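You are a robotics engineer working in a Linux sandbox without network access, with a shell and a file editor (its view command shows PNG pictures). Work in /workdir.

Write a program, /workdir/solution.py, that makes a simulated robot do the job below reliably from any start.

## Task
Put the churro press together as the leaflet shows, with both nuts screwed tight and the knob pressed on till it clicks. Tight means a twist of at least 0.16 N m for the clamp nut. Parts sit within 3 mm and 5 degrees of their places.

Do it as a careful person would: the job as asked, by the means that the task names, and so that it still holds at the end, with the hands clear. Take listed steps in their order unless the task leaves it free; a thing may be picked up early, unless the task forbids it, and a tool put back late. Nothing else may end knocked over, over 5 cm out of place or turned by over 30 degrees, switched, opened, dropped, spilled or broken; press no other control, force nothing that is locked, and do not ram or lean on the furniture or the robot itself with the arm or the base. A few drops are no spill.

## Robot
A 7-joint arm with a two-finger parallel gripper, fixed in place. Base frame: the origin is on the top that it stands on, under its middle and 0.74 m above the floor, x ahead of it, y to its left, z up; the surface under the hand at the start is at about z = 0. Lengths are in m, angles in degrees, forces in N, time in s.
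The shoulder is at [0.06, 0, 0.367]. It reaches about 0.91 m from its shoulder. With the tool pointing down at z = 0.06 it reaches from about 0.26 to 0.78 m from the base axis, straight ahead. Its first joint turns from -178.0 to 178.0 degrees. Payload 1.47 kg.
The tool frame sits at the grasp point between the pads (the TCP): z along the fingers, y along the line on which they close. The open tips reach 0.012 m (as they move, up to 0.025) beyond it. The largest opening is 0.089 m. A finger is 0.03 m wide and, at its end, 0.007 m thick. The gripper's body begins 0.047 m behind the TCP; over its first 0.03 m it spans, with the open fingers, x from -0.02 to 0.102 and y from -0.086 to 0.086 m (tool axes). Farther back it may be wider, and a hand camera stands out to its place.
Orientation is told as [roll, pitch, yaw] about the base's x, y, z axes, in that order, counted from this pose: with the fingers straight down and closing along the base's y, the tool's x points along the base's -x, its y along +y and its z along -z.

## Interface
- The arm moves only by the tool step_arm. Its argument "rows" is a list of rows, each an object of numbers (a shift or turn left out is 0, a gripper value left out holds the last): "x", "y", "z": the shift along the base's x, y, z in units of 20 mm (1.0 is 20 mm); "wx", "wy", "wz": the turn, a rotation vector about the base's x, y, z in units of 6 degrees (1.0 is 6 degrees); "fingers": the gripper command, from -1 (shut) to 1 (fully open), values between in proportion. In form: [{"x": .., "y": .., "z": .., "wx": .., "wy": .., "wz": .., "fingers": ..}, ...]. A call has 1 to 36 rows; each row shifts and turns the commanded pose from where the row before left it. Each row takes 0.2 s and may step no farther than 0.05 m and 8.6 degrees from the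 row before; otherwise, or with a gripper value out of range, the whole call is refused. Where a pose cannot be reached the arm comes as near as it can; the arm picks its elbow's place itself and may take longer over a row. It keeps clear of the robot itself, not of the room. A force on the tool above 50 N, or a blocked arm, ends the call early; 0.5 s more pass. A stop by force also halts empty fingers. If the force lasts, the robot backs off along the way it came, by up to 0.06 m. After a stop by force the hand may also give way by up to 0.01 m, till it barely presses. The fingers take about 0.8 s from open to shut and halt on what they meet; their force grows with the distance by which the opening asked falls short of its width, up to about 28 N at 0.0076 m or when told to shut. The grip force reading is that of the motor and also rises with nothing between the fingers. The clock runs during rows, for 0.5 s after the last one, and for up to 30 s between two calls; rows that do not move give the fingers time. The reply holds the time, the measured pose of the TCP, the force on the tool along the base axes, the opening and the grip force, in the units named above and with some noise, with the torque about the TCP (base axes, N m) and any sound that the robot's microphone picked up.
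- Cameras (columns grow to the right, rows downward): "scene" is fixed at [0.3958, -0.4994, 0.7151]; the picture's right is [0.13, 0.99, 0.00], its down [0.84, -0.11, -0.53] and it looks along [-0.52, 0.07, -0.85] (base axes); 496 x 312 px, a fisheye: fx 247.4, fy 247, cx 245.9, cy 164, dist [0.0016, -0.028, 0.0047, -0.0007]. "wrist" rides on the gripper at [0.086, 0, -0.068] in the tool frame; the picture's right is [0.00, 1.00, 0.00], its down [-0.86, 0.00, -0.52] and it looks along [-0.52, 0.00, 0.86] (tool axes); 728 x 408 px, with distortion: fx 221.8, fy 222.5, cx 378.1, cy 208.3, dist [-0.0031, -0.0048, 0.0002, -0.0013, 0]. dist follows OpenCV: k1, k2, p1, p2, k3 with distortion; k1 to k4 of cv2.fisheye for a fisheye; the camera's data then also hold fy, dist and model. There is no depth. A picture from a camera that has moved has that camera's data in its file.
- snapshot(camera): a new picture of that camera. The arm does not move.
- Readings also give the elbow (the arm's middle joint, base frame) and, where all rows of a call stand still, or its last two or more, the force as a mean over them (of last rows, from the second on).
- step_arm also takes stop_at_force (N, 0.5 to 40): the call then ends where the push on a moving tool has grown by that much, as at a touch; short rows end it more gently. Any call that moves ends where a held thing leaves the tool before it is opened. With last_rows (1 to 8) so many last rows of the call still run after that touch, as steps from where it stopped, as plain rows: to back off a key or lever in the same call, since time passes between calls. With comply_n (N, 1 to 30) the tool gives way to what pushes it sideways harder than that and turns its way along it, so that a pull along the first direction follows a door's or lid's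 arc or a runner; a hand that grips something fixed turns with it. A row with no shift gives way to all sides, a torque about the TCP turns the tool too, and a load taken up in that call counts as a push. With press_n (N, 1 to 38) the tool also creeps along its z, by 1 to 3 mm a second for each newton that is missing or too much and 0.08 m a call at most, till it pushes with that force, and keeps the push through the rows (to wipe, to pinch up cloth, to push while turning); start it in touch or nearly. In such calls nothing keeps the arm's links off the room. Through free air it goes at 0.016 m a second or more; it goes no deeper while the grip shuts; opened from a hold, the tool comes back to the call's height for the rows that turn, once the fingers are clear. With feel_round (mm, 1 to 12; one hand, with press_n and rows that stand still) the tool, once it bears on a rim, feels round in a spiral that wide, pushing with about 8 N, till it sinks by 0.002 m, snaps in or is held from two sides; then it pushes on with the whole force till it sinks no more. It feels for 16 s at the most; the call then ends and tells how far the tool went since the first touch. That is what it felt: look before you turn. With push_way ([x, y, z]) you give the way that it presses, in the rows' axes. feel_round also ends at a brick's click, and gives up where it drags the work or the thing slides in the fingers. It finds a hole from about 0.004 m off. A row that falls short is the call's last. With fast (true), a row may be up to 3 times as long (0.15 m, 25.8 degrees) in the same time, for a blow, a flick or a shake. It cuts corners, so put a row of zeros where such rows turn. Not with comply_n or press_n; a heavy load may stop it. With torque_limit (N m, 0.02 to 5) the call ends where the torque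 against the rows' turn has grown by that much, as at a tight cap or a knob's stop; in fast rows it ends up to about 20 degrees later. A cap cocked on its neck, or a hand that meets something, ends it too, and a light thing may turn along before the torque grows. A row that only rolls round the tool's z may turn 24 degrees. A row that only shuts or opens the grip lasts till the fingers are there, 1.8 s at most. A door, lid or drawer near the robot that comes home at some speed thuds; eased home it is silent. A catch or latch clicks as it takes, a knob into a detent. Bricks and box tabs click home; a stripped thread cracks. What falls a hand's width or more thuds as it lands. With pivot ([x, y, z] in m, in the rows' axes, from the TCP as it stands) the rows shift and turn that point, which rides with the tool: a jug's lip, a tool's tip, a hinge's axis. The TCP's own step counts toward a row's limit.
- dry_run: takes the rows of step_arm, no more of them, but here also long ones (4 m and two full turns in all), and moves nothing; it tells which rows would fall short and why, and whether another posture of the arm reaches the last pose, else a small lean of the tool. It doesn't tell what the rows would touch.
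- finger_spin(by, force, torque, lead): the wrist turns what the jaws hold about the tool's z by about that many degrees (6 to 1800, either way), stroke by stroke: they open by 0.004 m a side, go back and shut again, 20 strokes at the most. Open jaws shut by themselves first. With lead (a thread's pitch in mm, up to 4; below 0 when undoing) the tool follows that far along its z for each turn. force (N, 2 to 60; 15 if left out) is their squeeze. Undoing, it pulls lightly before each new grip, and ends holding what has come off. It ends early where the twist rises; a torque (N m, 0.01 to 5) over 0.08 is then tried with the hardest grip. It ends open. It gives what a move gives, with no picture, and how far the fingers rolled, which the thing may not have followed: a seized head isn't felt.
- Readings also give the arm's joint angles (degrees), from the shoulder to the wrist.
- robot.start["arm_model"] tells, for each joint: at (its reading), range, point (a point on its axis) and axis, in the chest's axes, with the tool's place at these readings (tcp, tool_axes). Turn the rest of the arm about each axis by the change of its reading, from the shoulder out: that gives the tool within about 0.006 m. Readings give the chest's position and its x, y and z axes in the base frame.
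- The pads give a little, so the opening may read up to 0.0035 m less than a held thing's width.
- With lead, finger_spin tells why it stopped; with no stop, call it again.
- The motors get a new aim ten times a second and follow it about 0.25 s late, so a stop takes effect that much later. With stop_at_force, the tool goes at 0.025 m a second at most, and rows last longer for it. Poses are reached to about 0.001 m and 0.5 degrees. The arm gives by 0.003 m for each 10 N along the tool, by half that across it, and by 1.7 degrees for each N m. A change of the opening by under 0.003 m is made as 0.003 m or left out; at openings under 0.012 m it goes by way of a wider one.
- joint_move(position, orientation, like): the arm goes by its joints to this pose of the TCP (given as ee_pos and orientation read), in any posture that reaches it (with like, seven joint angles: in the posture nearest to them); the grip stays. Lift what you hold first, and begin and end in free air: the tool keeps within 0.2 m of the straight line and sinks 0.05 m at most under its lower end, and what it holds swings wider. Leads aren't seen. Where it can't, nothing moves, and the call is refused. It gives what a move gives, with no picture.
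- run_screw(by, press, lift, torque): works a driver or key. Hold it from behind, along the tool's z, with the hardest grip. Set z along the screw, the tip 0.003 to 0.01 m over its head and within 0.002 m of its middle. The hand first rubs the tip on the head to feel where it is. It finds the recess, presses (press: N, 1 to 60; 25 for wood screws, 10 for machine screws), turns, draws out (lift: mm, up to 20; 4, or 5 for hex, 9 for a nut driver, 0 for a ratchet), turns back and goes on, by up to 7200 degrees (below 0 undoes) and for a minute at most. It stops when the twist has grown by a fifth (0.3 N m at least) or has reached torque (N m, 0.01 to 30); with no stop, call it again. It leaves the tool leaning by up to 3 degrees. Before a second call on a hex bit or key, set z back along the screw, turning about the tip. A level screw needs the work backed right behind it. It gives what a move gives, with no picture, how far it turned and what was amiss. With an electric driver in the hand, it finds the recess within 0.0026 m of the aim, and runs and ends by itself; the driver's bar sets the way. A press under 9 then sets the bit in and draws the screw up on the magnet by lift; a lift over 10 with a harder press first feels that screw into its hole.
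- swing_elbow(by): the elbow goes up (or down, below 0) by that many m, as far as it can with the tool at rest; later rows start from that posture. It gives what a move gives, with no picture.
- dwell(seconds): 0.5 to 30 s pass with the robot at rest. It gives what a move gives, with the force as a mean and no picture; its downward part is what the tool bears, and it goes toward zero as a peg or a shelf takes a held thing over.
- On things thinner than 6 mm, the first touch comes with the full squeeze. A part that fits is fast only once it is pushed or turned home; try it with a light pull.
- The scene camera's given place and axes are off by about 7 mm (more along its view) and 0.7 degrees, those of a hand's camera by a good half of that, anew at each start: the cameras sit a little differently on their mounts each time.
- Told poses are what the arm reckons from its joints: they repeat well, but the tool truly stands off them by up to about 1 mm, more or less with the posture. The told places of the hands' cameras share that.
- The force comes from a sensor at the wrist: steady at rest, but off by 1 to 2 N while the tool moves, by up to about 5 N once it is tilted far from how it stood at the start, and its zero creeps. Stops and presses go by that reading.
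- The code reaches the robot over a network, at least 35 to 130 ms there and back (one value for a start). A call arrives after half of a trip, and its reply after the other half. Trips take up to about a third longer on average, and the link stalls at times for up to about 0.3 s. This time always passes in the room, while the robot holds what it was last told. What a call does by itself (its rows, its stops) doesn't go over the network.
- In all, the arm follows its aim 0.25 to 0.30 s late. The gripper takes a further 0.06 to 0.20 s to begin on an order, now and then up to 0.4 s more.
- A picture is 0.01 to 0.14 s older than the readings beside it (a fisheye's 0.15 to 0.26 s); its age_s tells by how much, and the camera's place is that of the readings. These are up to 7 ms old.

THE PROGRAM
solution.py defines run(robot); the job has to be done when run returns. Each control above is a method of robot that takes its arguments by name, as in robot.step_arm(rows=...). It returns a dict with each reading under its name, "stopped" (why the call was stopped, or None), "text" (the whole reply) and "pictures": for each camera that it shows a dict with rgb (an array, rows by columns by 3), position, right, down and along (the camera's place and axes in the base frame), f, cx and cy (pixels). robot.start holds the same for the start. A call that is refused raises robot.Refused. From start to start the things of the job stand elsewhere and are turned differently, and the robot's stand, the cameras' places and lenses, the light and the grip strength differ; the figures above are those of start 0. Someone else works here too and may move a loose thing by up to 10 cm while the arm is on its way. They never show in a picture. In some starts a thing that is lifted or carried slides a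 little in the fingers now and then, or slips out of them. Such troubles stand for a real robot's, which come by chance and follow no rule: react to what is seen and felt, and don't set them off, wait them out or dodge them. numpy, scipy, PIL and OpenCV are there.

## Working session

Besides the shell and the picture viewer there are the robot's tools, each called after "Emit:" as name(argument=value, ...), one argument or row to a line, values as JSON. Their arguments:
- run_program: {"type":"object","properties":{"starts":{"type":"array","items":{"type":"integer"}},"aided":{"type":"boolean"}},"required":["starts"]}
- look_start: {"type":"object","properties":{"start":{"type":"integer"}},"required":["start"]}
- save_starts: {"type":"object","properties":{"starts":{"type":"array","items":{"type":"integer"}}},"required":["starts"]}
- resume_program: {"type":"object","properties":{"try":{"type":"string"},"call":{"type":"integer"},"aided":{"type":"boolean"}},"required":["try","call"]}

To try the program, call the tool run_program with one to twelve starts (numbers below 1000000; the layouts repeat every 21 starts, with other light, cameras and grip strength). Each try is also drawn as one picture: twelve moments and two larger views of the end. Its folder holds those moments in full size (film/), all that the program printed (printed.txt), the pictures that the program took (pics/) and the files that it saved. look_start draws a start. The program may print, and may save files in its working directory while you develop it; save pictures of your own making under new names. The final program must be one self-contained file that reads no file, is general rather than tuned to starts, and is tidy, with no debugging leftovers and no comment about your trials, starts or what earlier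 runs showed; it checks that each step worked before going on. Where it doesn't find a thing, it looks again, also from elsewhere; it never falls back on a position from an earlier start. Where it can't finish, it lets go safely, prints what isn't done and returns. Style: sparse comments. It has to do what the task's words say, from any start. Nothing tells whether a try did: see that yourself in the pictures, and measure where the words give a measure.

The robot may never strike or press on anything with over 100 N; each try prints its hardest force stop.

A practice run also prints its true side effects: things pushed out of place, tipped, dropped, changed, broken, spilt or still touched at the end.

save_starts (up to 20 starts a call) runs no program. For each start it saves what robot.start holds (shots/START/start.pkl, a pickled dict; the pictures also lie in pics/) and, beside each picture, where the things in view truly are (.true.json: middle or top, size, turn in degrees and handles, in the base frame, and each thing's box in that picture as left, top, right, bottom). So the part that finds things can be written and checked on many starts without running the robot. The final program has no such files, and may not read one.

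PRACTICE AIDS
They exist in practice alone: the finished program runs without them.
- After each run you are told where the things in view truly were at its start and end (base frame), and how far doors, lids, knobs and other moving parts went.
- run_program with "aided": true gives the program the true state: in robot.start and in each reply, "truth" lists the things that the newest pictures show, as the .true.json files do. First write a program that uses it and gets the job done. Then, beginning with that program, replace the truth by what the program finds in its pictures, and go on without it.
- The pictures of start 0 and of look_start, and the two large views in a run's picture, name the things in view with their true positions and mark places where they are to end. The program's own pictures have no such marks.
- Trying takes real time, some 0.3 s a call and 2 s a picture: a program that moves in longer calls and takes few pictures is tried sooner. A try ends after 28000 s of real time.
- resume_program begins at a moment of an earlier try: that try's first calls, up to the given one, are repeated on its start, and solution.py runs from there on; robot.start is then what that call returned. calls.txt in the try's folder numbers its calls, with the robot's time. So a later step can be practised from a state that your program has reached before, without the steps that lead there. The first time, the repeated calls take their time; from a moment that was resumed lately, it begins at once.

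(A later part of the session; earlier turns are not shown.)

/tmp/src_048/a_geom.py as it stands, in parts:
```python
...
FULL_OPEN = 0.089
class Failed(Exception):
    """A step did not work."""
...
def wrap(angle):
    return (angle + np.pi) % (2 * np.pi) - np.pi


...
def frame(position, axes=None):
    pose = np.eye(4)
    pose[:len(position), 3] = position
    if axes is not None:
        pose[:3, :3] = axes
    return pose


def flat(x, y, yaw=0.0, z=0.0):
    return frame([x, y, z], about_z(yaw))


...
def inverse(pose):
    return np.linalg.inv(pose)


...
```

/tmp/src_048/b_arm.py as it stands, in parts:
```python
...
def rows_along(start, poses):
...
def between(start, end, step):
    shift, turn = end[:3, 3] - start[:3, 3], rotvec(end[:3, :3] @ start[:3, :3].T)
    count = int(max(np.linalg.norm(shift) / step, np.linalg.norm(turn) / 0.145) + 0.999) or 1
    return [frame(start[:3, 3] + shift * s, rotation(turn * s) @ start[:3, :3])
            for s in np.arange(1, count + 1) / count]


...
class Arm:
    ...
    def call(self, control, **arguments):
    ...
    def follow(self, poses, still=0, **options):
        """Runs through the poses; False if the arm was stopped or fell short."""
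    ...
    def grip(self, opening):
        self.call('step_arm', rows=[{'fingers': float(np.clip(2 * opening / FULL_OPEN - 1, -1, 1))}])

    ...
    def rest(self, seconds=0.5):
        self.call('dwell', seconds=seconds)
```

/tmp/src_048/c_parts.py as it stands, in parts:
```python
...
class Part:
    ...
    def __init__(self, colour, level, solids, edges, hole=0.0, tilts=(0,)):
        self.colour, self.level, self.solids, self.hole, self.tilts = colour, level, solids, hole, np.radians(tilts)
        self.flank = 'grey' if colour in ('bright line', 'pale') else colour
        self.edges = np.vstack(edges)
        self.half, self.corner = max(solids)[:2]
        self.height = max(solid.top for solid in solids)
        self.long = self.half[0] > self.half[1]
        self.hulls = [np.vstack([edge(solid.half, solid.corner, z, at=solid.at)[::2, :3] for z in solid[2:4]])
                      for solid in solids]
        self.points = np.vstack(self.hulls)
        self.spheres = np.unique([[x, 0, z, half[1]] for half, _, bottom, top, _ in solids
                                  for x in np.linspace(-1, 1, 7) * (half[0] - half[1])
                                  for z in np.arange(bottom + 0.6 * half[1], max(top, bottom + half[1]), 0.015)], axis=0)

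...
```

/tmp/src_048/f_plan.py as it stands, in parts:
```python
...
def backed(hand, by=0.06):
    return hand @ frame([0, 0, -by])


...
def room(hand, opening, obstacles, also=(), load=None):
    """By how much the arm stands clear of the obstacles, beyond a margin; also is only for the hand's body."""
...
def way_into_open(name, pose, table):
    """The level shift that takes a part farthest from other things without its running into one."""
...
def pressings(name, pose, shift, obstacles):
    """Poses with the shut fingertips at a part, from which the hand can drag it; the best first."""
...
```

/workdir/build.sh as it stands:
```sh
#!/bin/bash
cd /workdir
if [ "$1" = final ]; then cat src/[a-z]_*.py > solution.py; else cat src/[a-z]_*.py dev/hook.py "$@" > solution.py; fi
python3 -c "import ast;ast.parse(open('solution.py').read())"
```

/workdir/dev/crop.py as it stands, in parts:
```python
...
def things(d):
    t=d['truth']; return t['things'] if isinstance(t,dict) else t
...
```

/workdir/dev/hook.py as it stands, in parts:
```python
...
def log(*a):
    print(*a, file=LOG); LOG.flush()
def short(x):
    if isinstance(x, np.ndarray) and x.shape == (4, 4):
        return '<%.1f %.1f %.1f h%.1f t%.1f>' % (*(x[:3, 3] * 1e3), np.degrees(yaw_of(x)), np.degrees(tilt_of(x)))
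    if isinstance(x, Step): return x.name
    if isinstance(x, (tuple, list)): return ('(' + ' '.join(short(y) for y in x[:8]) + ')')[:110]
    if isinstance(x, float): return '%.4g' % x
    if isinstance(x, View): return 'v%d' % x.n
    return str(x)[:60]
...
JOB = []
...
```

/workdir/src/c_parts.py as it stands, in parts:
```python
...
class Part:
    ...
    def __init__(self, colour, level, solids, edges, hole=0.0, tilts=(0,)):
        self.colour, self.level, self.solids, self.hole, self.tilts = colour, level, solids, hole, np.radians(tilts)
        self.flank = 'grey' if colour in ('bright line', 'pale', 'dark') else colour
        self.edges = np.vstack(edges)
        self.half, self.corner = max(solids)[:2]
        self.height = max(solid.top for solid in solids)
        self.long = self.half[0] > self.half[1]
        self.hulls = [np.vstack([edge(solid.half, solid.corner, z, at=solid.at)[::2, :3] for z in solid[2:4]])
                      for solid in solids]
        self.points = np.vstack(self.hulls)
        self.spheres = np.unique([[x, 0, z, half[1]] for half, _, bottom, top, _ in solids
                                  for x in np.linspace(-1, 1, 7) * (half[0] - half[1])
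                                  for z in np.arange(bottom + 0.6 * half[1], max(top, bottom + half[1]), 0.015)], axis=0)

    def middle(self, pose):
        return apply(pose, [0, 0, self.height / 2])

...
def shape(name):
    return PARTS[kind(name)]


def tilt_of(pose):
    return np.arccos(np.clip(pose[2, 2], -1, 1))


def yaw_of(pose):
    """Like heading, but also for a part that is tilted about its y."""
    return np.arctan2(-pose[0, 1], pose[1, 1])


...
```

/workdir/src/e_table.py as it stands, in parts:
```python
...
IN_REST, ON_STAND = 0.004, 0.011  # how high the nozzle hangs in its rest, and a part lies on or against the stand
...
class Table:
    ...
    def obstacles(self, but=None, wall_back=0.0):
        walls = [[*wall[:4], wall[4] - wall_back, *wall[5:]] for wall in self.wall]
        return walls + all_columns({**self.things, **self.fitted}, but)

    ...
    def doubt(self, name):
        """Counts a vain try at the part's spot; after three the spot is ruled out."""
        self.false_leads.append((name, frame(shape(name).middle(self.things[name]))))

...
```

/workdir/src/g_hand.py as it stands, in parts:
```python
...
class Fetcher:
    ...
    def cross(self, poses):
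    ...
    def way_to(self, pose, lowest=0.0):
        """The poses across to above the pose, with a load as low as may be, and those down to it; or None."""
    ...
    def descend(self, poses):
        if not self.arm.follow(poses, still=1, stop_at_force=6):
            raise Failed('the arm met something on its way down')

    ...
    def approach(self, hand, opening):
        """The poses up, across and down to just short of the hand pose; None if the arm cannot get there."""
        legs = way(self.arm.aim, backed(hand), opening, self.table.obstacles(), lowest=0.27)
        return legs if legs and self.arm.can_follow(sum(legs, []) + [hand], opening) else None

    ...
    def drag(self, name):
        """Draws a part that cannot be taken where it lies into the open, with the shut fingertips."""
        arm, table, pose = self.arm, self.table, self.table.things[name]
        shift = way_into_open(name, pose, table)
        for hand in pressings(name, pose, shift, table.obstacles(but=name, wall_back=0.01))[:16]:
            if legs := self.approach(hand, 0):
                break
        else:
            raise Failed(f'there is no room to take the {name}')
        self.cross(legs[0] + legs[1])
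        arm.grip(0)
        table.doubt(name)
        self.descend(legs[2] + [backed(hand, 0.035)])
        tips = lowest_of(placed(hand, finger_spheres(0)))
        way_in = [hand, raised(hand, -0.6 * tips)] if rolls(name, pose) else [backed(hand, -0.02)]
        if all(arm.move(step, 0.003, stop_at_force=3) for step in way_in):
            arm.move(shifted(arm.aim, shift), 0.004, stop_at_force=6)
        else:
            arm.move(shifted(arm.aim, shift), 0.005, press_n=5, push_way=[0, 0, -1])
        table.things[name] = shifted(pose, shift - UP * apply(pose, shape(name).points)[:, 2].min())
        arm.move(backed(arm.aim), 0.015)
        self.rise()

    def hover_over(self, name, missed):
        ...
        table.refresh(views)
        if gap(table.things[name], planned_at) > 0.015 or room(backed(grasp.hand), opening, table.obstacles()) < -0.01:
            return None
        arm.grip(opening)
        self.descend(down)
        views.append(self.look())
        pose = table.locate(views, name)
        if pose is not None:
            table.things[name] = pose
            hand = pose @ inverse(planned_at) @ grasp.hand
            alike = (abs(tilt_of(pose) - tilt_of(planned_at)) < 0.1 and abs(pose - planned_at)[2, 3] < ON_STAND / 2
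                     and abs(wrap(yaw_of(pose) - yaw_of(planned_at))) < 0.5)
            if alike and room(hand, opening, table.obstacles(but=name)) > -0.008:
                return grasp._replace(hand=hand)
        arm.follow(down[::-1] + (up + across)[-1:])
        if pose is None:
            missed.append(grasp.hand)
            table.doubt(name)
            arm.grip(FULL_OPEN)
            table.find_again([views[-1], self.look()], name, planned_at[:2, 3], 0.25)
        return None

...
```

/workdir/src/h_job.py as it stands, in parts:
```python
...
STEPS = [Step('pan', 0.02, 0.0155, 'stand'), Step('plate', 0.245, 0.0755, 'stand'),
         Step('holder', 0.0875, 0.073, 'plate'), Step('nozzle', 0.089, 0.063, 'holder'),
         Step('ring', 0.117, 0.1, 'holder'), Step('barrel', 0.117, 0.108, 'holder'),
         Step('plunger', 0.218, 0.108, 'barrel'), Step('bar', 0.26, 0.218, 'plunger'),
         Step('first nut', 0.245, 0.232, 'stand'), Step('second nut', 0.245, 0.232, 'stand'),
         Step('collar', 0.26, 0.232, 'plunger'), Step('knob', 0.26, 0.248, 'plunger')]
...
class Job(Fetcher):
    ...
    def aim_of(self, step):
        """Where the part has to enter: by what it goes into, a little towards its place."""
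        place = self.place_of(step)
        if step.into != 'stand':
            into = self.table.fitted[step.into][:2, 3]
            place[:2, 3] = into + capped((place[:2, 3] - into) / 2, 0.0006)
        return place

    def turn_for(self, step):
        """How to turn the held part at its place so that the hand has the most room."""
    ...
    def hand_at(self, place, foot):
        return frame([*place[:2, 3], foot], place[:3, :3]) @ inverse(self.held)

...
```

```bash
cd /workdir; python3 - <<'E'
import re
p='src/c_parts.py'; s=open(p).read()
s=s.replace("('bright line', 'pale', 'dark')","('bright line', 'pale')"); open(p,'w').write(s)
p='src/g_hand.py'; s=open(p).read()
old=s[s.index("            table.things[name] = pose\n            hand = pose @ inverse(planned_at)"):s.index("        arm.follow(down[::-1]")]
new='''            table.things[name] = pose
            hand, turn = pose @ inverse(planned_at) @ grasp.hand, wrap(yaw_of(pose) - yaw_of(planned_at))
            alike = abs(tilt_of(pose) - tilt_of(planned_at)) < 0.1 and abs(pose - planned_at)[2, 3] < ON_STAND / 2
            if alike and abs(turn) < 0.5 and room(hand, opening, table.obstacles(but=name)) > -0.008:
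                return grasp._replace(hand=hand)
            if alike and 0.5 < abs(turn) < 1.1:  # a small part's turn reads differently from different sides
                pivot = frame(shape(name).middle(pose))
                table.things[name] = pivot @ flat(0, 0, -turn / 2) @ inverse(pivot) @ pose
'''
s=s.replace(old,new)
old=s[s.index("        shift = way_into_open(name, pose, table)"):s.index("        self.descend(legs[2] + [backed(hand, 0.035)])")]
new='''        shift = way_into_open(name, pose, table)
        table.doubt(name)
        for hand in pressings(name, pose, shift, table.obstacles(but=name, wall_back=0.01))[:16]:
            if legs := self.approach(hand, 0):
                break
        else:
            del table.things[name]
            raise Failed(f'there is no room to take the {name}')
        self.cross(legs[0] + legs[1])
        arm.grip(0)
'''
s=s.replace(old,new)
open(p,'w').write(s)
E
diff /tmp/src_048/g_hand.py src/g_hand.py; cat /tmp/d259.py /tmp/d260.py; cat dev/story.py; ls runs | tail -5; ls runs/050*
```

```text
153a154
>         table.doubt(name)
157a159
>             del table.things[name]
161d162
<         table.doubt(name)
196,199c197,199
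<             hand = pose @ inverse(planned_at) @ grasp.hand
<             alike = (abs(tilt_of(pose) - tilt_of(planned_at)) < 0.1 and abs(pose - planned_at)[2, 3] < ON_STAND / 2
<                      and abs(wrap(yaw_of(pose) - yaw_of(planned_at))) < 0.5)
<             if alike and room(hand, opening, table.obstacles(but=name)) > -0.008:
---
>             hand, turn = pose @ inverse(planned_at) @ grasp.hand, wrap(yaw_of(pose) - yaw_of(planned_at))
>             alike = abs(tilt_of(pose) - tilt_of(planned_at)) < 0.1 and abs(pose - planned_at)[2, 3] < ON_STAND / 2
>             if alike and abs(turn) < 0.5 and room(hand, opening, table.obstacles(but=name)) > -0.008:
200a201,203
>             if alike and 0.5 < abs(turn) < 1.1:  # a small part's turn reads differently from different sides
>                 pivot = frame(shape(name).middle(pose))
>                 table.things[name] = pivot @ flat(0, 0, -turn / 2) @ inverse(pivot) @ pose
import sys; sys.path.insert(0,'/workdir/dev')
from crop import *
import re,copy
txt=open('/workdir/runs/050_start259/log.txt').read()
pairs=re.findall(r'> locate \(v(\d+) v(\d+)\) first nut',txt[txt.index('came off'):])[:6]
views=[]
for a,b in pairs:
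    (d0,v0),(d1,v1)=load('050_start259',a),load('050_start259',b)
    views+=[v0,v1]
    t=Table(); t.__dict__.update(copy.deepcopy(d1['job']['table']))
    p=t.locate(views,'first nut'); print(a,b,shape('nut').middle(p).round(4),np.degrees(yaw_of(p)),np.degrees(tilt_of(p)))
import sys; sys.path.insert(0,'/workdir/dev')
from crop import *
np.set_printoptions(precision=3,suppress=True,linewidth=200)
L=[load('050_start260',i) for i in range(int(sys.argv[1]),int(sys.argv[1])+7)]
views=[v for d,v in L]; d=L[-1][0]
t=Table(); t.__dict__.update(d['job']['table'])
name='first nut'
area=t.map(views,(0.42,0),0.85)
print(area.find(name,t.room_for(name)))
patches = area.layer(shape(name).flank, 0.015)[0] * t.room_for(name, 'stand')(area.grid)
patches = cv2.GaussianBlur(patches, (0, 0), 0.6 * shape(name).half[0] / CELL)
cv2.imwrite('/tmp/p.png',np.hstack([patches*255, area.layer('dark',0.015)[0]*255])[::-1])
for i in range(10):
    spot = area.grid[np.unravel_index(patches.argmax(), patches.shape)]; m=patches.max()
    patches[near(frame(spot), 0.06)(area.grid)] = 0
    s,p=t.toppled(views,name,spot); print(spot,'%.2f'%m,'%.2f'%s,None if p is None else (p[:3,3],np.degrees(tilt_of(p))))
print(t.toppled(views,name,np.array([0.043,-0.288])))
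import sys,re,pickle
run,name=sys.argv[1],sys.argv[2]
for l in open(f'/workdir/runs/{run}/log.txt'):
    l=l.rstrip()
    if m:=re.search(r'picture v(\d+)',l):
        d=pickle.load(open(f'/workdir/runs/{run}/v{m.group(1)}.pkl','rb'))
        ts=[(t['centre'],t['yaw'],t['tilt']) for t in d.get('truth') or [] if name in t['name']]
        if ts!=globals().get('last'): print('      v'+m.group(1),ts)
        last=ts
    elif re.match(r'< (locate|close_on|hover_over None|spot_for|search|drag|verify)|! |> drag|> set_down',l) or 'left the tool' in l or 'thud' in l or 'leant' in l: print(l[:int(sys.argv[3]) if len(sys.argv)>3 else 110])
049_start258
050_start259
050_start260
050_start261
050_start262
runs/050_start259:
calls.txt
film
film.png
log.txt
pics
printed.txt
solution.py
v000.pkl
v001.pkl
v002.pkl
v003.pkl
v004.pkl
v005.pkl
v006.pkl
v007.pkl
v008.pkl
v009.pkl
v010.pkl
v011.pkl
v012.pkl
v013.pkl
v014.pkl
v015.pkl
v016.pkl
v017.pkl
v018.pkl
v019.pkl
v020.pkl
v021.pkl
v022.pkl
v023.pkl
v024.pkl
v025.pkl
v026.pkl
v027.pkl
v028.pkl
v029.pkl
v030.pkl
v031.pkl
v032.pkl
v033.pkl
v034.pkl
v035.pkl
v036.pkl
v037.pkl
v038.pkl
v039.pkl
v040.pkl
v041.pkl
v042.pkl
v043.pkl
v044.pkl
v045.pkl
v046.pkl
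v047.pkl
v048.pkl
v049.pkl
v050.pkl
v051.pkl
v052.pkl
v053.pkl
v054.pkl
v055.pkl
v056.pkl
v057.pkl
v058.pkl
v059.pkl
v060.pkl
v061.pkl
v062.pkl
v063.pkl
v064.pkl
v065.pkl
v066.pkl
v067.pkl
v068.pkl
v069.pkl
v070.pkl
v071.pkl
v072.pkl
v073.pkl
v074.pkl
v075.pkl
v076.pkl
v077.pkl
v078.pkl
v079.pkl
v080.pkl
v081.pkl
v082.pkl
v083.pkl
v084.pkl
v085.pkl
v086.pkl
v087.pkl
v088.pkl
v089.pkl
v090.pkl
v091.pkl
v092.pkl
v093.pkl
v094.pkl
v095.pkl
v096.pkl
v097.pkl
v098.pkl
v099.pkl
v100.pkl
v101.pkl
v102.pkl
v103.pkl
v104.pkl
v105.pkl
v106.pkl
v107.pkl
v108.pkl
v109.pkl
v110.pkl
v111.pkl
v112.pkl
v113.pkl
v114.pkl
v115.pkl
v116.pkl
v117.pkl
v118.pkl
v119.pkl
v120.pkl
v121.pkl
v122.pkl
v123.pkl
v124.pkl
v125.pkl
v126.pkl
v127.pkl
v128.pkl
v129.pkl
v130.pkl
v131.pkl
v132.pkl
v133.pkl
v134.pkl
v135.pkl
v136.pkl
v137.pkl
v138.pkl
v139.pkl
v140.pkl
v141.pkl
v142.pkl
v143.pkl
v144.pkl
v145.pkl
v146.pkl
v147.pkl
v148.pkl
v149.pkl
v150.pkl
v151.pkl
v152.pkl
v153.pkl
v154.pkl
v155.pkl
v156.pkl
v157.pkl
v158.pkl
v159.pkl
v160.pkl
v161.pkl
v162.pkl
v163.pkl
v164.pkl
v165.pkl
v166.pkl
v167.pkl
v168.pkl
v169.pkl
v170.pkl
v171.pkl
v172.pkl
v173.pkl
v174.pkl
v175.pkl
v176.pkl
v177.pkl
v178.pkl
v179.pkl
v180.pkl
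v181.pkl
v182.pkl
v183.pkl
v184.pkl
v185.pkl
v186.pkl
v187.pkl
v188.pkl
v189.pkl
v190.pkl

runs/050_start260:
calls.txt
film
film.png
log.txt
pics
printed.txt
solution.py
v000.pkl
v001.pkl
v002.pkl
v003.pkl
v004.pkl
v005.pkl
v006.pkl
v007.pkl
v008.pkl
v009.pkl
v010.pkl
v011.pkl
v012.pkl
v013.pkl
v014.pkl
v015.pkl
v016.pkl
v017.pkl
v018.pkl
v019.pkl
v020.pkl
v021.pkl
v022.pkl
v023.pkl
v024.pkl
v025.pkl
v026.pkl
v027.pkl
v028.pkl
v029.pkl
v030.pkl
v031.pkl
v032.pkl
v033.pkl
v034.pkl
v035.pkl
v036.pkl
v037.pkl
v038.pkl
v039.pkl
v040.pkl
v041.pkl
v042.pkl
v043.pkl
v044.pkl
v045.pkl
v046.pkl
v047.pkl
v048.pkl
v049.pkl
v050.pkl
v051.pkl
v052.pkl
v053.pkl
v054.pkl
v055.pkl
v056.pkl
v057.pkl
v058.pkl
v059.pkl
v060.pkl
v061.pkl
v062.pkl
v063.pkl
v064.pkl
v065.pkl
v066.pkl
v067.pkl
v068.pkl
v069.pkl
v070.pkl
v071.pkl
v072.pkl
v073.pkl
v074.pkl
v075.pkl
v076.pkl
v077.pkl
v078.pkl
v079.pkl
v080.pkl
v081.pkl
v082.pkl
v083.pkl
v084.pkl
v085.pkl
v086.pkl
v087.pkl
v088.pkl
v089.pkl
v090.pkl
v091.pkl
v092.pkl
v093.pkl
v094.pkl
v095.pkl
v096.pkl
v097.pkl
v098.pkl
v099.pkl
v100.pkl
v101.pkl
v102.pkl
v103.pkl
v104.pkl
v105.pkl
v106.pkl
v107.pkl
v108.pkl
v109.pkl
v110.pkl
v111.pkl
v112.pkl
v113.pkl
v114.pkl
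v115.pkl
v116.pkl
v117.pkl
v118.pkl
v119.pkl
v120.pkl
v121.pkl

runs/050_start261:
calls.txt
film
film.png
log.txt
pics
printed.txt
solution.py
v000.pkl
v001.pkl
v002.pkl
v003.pkl
v004.pkl
v005.pkl
v006.pkl
v007.pkl
v008.pkl
v009.pkl
v010.pkl
v011.pkl
v012.pkl
v013.pkl
v014.pkl
v015.pkl
v016.pkl
v017.pkl
v018.pkl
v019.pkl
v020.pkl
v021.pkl
v022.pkl
v023.pkl
v024.pkl
v025.pkl
v026.pkl
v027.pkl
v028.pkl
v029.pkl
v030.pkl
v031.pkl
v032.pkl
v033.pkl
v034.pkl
v035.pkl
v036.pkl
v037.pkl
v038.pkl
v039.pkl
v040.pkl
v041.pkl
v042.pkl
v043.pkl
v044.pkl
v045.pkl
v046.pkl
v047.pkl
v048.pkl
v049.pkl
v050.pkl
v051.pkl
v052.pkl
v053.pkl
v054.pkl
v055.pkl
v056.pkl
v057.pkl
v058.pkl
v059.pkl
v060.pkl
v061.pkl
v062.pkl
v063.pkl
v064.pkl
v065.pkl
v066.pkl
v067.pkl
v068.pkl
v069.pkl
v070.pkl
v071.pkl
v072.pkl
v073.pkl
v074.pkl
v075.pkl
v076.pkl
v077.pkl
v078.pkl
v079.pkl
v080.pkl
v081.pkl
v082.pkl
v083.pkl
v084.pkl
v085.pkl
v086.pkl
v087.pkl
v088.pkl
v089.pkl
v090.pkl
v091.pkl
v092.pkl
v093.pkl
v094.pkl
v095.pkl
v096.pkl
v097.pkl
v098.pkl
v099.pkl
v100.pkl
v101.pkl
v102.pkl
v103.pkl
v104.pkl
v105.pkl
v106.pkl
v107.pkl
v108.pkl
v109.pkl
v110.pkl
v111.pkl
v112.pkl
v113.pkl
v114.pkl
v115.pkl
v116.pkl
v117.pkl
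v118.pkl
v119.pkl
v120.pkl
v121.pkl
v122.pkl
v123.pkl
v124.pkl
v125.pkl
v126.pkl

runs/050_start262:
calls.txt
film
film.png
log.txt
pics
printed.txt
solution.py
v000.pkl
v001.pkl
v002.pkl
v003.pkl
v004.pkl
v005.pkl
v006.pkl
v007.pkl
v008.pkl
v009.pkl
v010.pkl
v011.pkl
v012.pkl
v013.pkl
v014.pkl
v015.pkl
v016.pkl
v017.pkl
v018.pkl
v019.pkl
v020.pkl
v021.pkl
v022.pkl
v023.pkl
v024.pkl
v025.pkl
v026.pkl
v027.pkl
v028.pkl
v029.pkl
v030.pkl
v031.pkl
v032.pkl
v033.pkl
v034.pkl
v035.pkl
v036.pkl
v037.pkl
v038.pkl
v039.pkl
v040.pkl
v041.pkl
v042.pkl
v043.pkl
v044.pkl
v045.pkl
v046.pkl
v047.pkl
v048.pkl
v049.pkl
v050.pkl
v051.pkl
v052.pkl
v053.pkl
v054.pkl
v055.pkl
v056.pkl
v057.pkl
v058.pkl
v059.pkl
v060.pkl
v061.pkl
v062.pkl
v063.pkl
v064.pkl
v065.pkl
v066.pkl
v067.pkl
v068.pkl
v069.pkl
v070.pkl
v071.pkl
v072.pkl
v073.pkl
v074.pkl
v075.pkl
v076.pkl
v077.pkl
v078.pkl
v079.pkl
v080.pkl
v081.pkl
v082.pkl
v083.pkl
v084.pkl
v085.pkl
v086.pkl
v087.pkl
v088.pkl
v089.pkl
v090.pkl
v091.pkl
v092.pkl
v093.pkl
v094.pkl
v095.pkl
v096.pkl
v097.pkl
v098.pkl
v099.pkl
v100.pkl
```

```bash
cd /workdir; df -h /workdir /tmp | tail -2; du -sh runs; cat > dev/t_drop.py <<'E'

# ---- drop drill: lets a carried part go at a random row
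import zlib
DRILL = dict(names=set(), rng=None, armed=False, rows=0)
_follow = Arm.follow
def follow(self, poses, still=0, **options):
    if DRILL['armed'] and self.holding and not options:
        full = [step for a, b in zip([self.aim] + poses, poses) for step in between(a, b, 0.049)]
        if DRILL['rows'] < len(full) and full[DRILL['rows']][2, 3] < 0.3:
            k = DRILL['rows']; DRILL['armed'] = False
            batch = full[max(0, k - 30):k + 3]
            if k > 30: _follow(self, full[:k - 30])
            rows = rows_along(self.aim, batch)
            was = self.opening
            rows[min(k, 30)]['fingers'] = float(np.clip(2 * (was + 0.014) / FULL_OPEN - 1, -1, 1))
            self.holding = False
            self.call('step_arm', rows=rows); self.aim = self.pose
            self.rest(1)
            log('DRILL drop', JOB[0].name, short(full[k])); print('drill', JOB[0].name, np.round(full[k][:3, 3], 2))
            raise Failed('the part slipped out of the fingers')
        DRILL['rows'] = max(0, DRILL['rows'] - len(full))
    return _follow(self, poses, still, **options)
Arm.follow = follow
_put_in = Job.put_in
def put_in(self, step):
    if step.name in DRILL['names']:
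        DRILL['names'].discard(step.name)
        place = self.aim_of(step) @ flat(0, 0, self.turn_for(step))
        legs = self.way_to(self.hand_at(place, step.entry + 0.025))
        poses = legs[0]
        full = [s for a, b in zip([self.arm.aim] + poses, poses) for s in between(a, b, 0.049)]
        ok = [i for i, p in enumerate(full) if p[2, 3] < 0.27]
        if ok:
            DRILL['armed'], DRILL['rows'] = True, int(DRILL['rng'].choice(ok))
    try: return _put_in(self, step)
    finally: DRILL['armed'] = False
Job.put_in = put_in
_run2 = run
def run(robot):
    rng = DRILL['rng'] = np.random.default_rng(zlib.crc32(np.asarray(robot.start['pictures']['wrist']['rgb']).tobytes()))
    DRILL['names'] = set(rng.choice([s.name for s in STEPS], 4, replace=False))
    _run2(robot)
E
./build.sh dev/t_drop.py
```

```text
/dev/vda        252G   20G   62G  25% /
/dev/vda        252G   20G   62G  25% /
18G	runs
```

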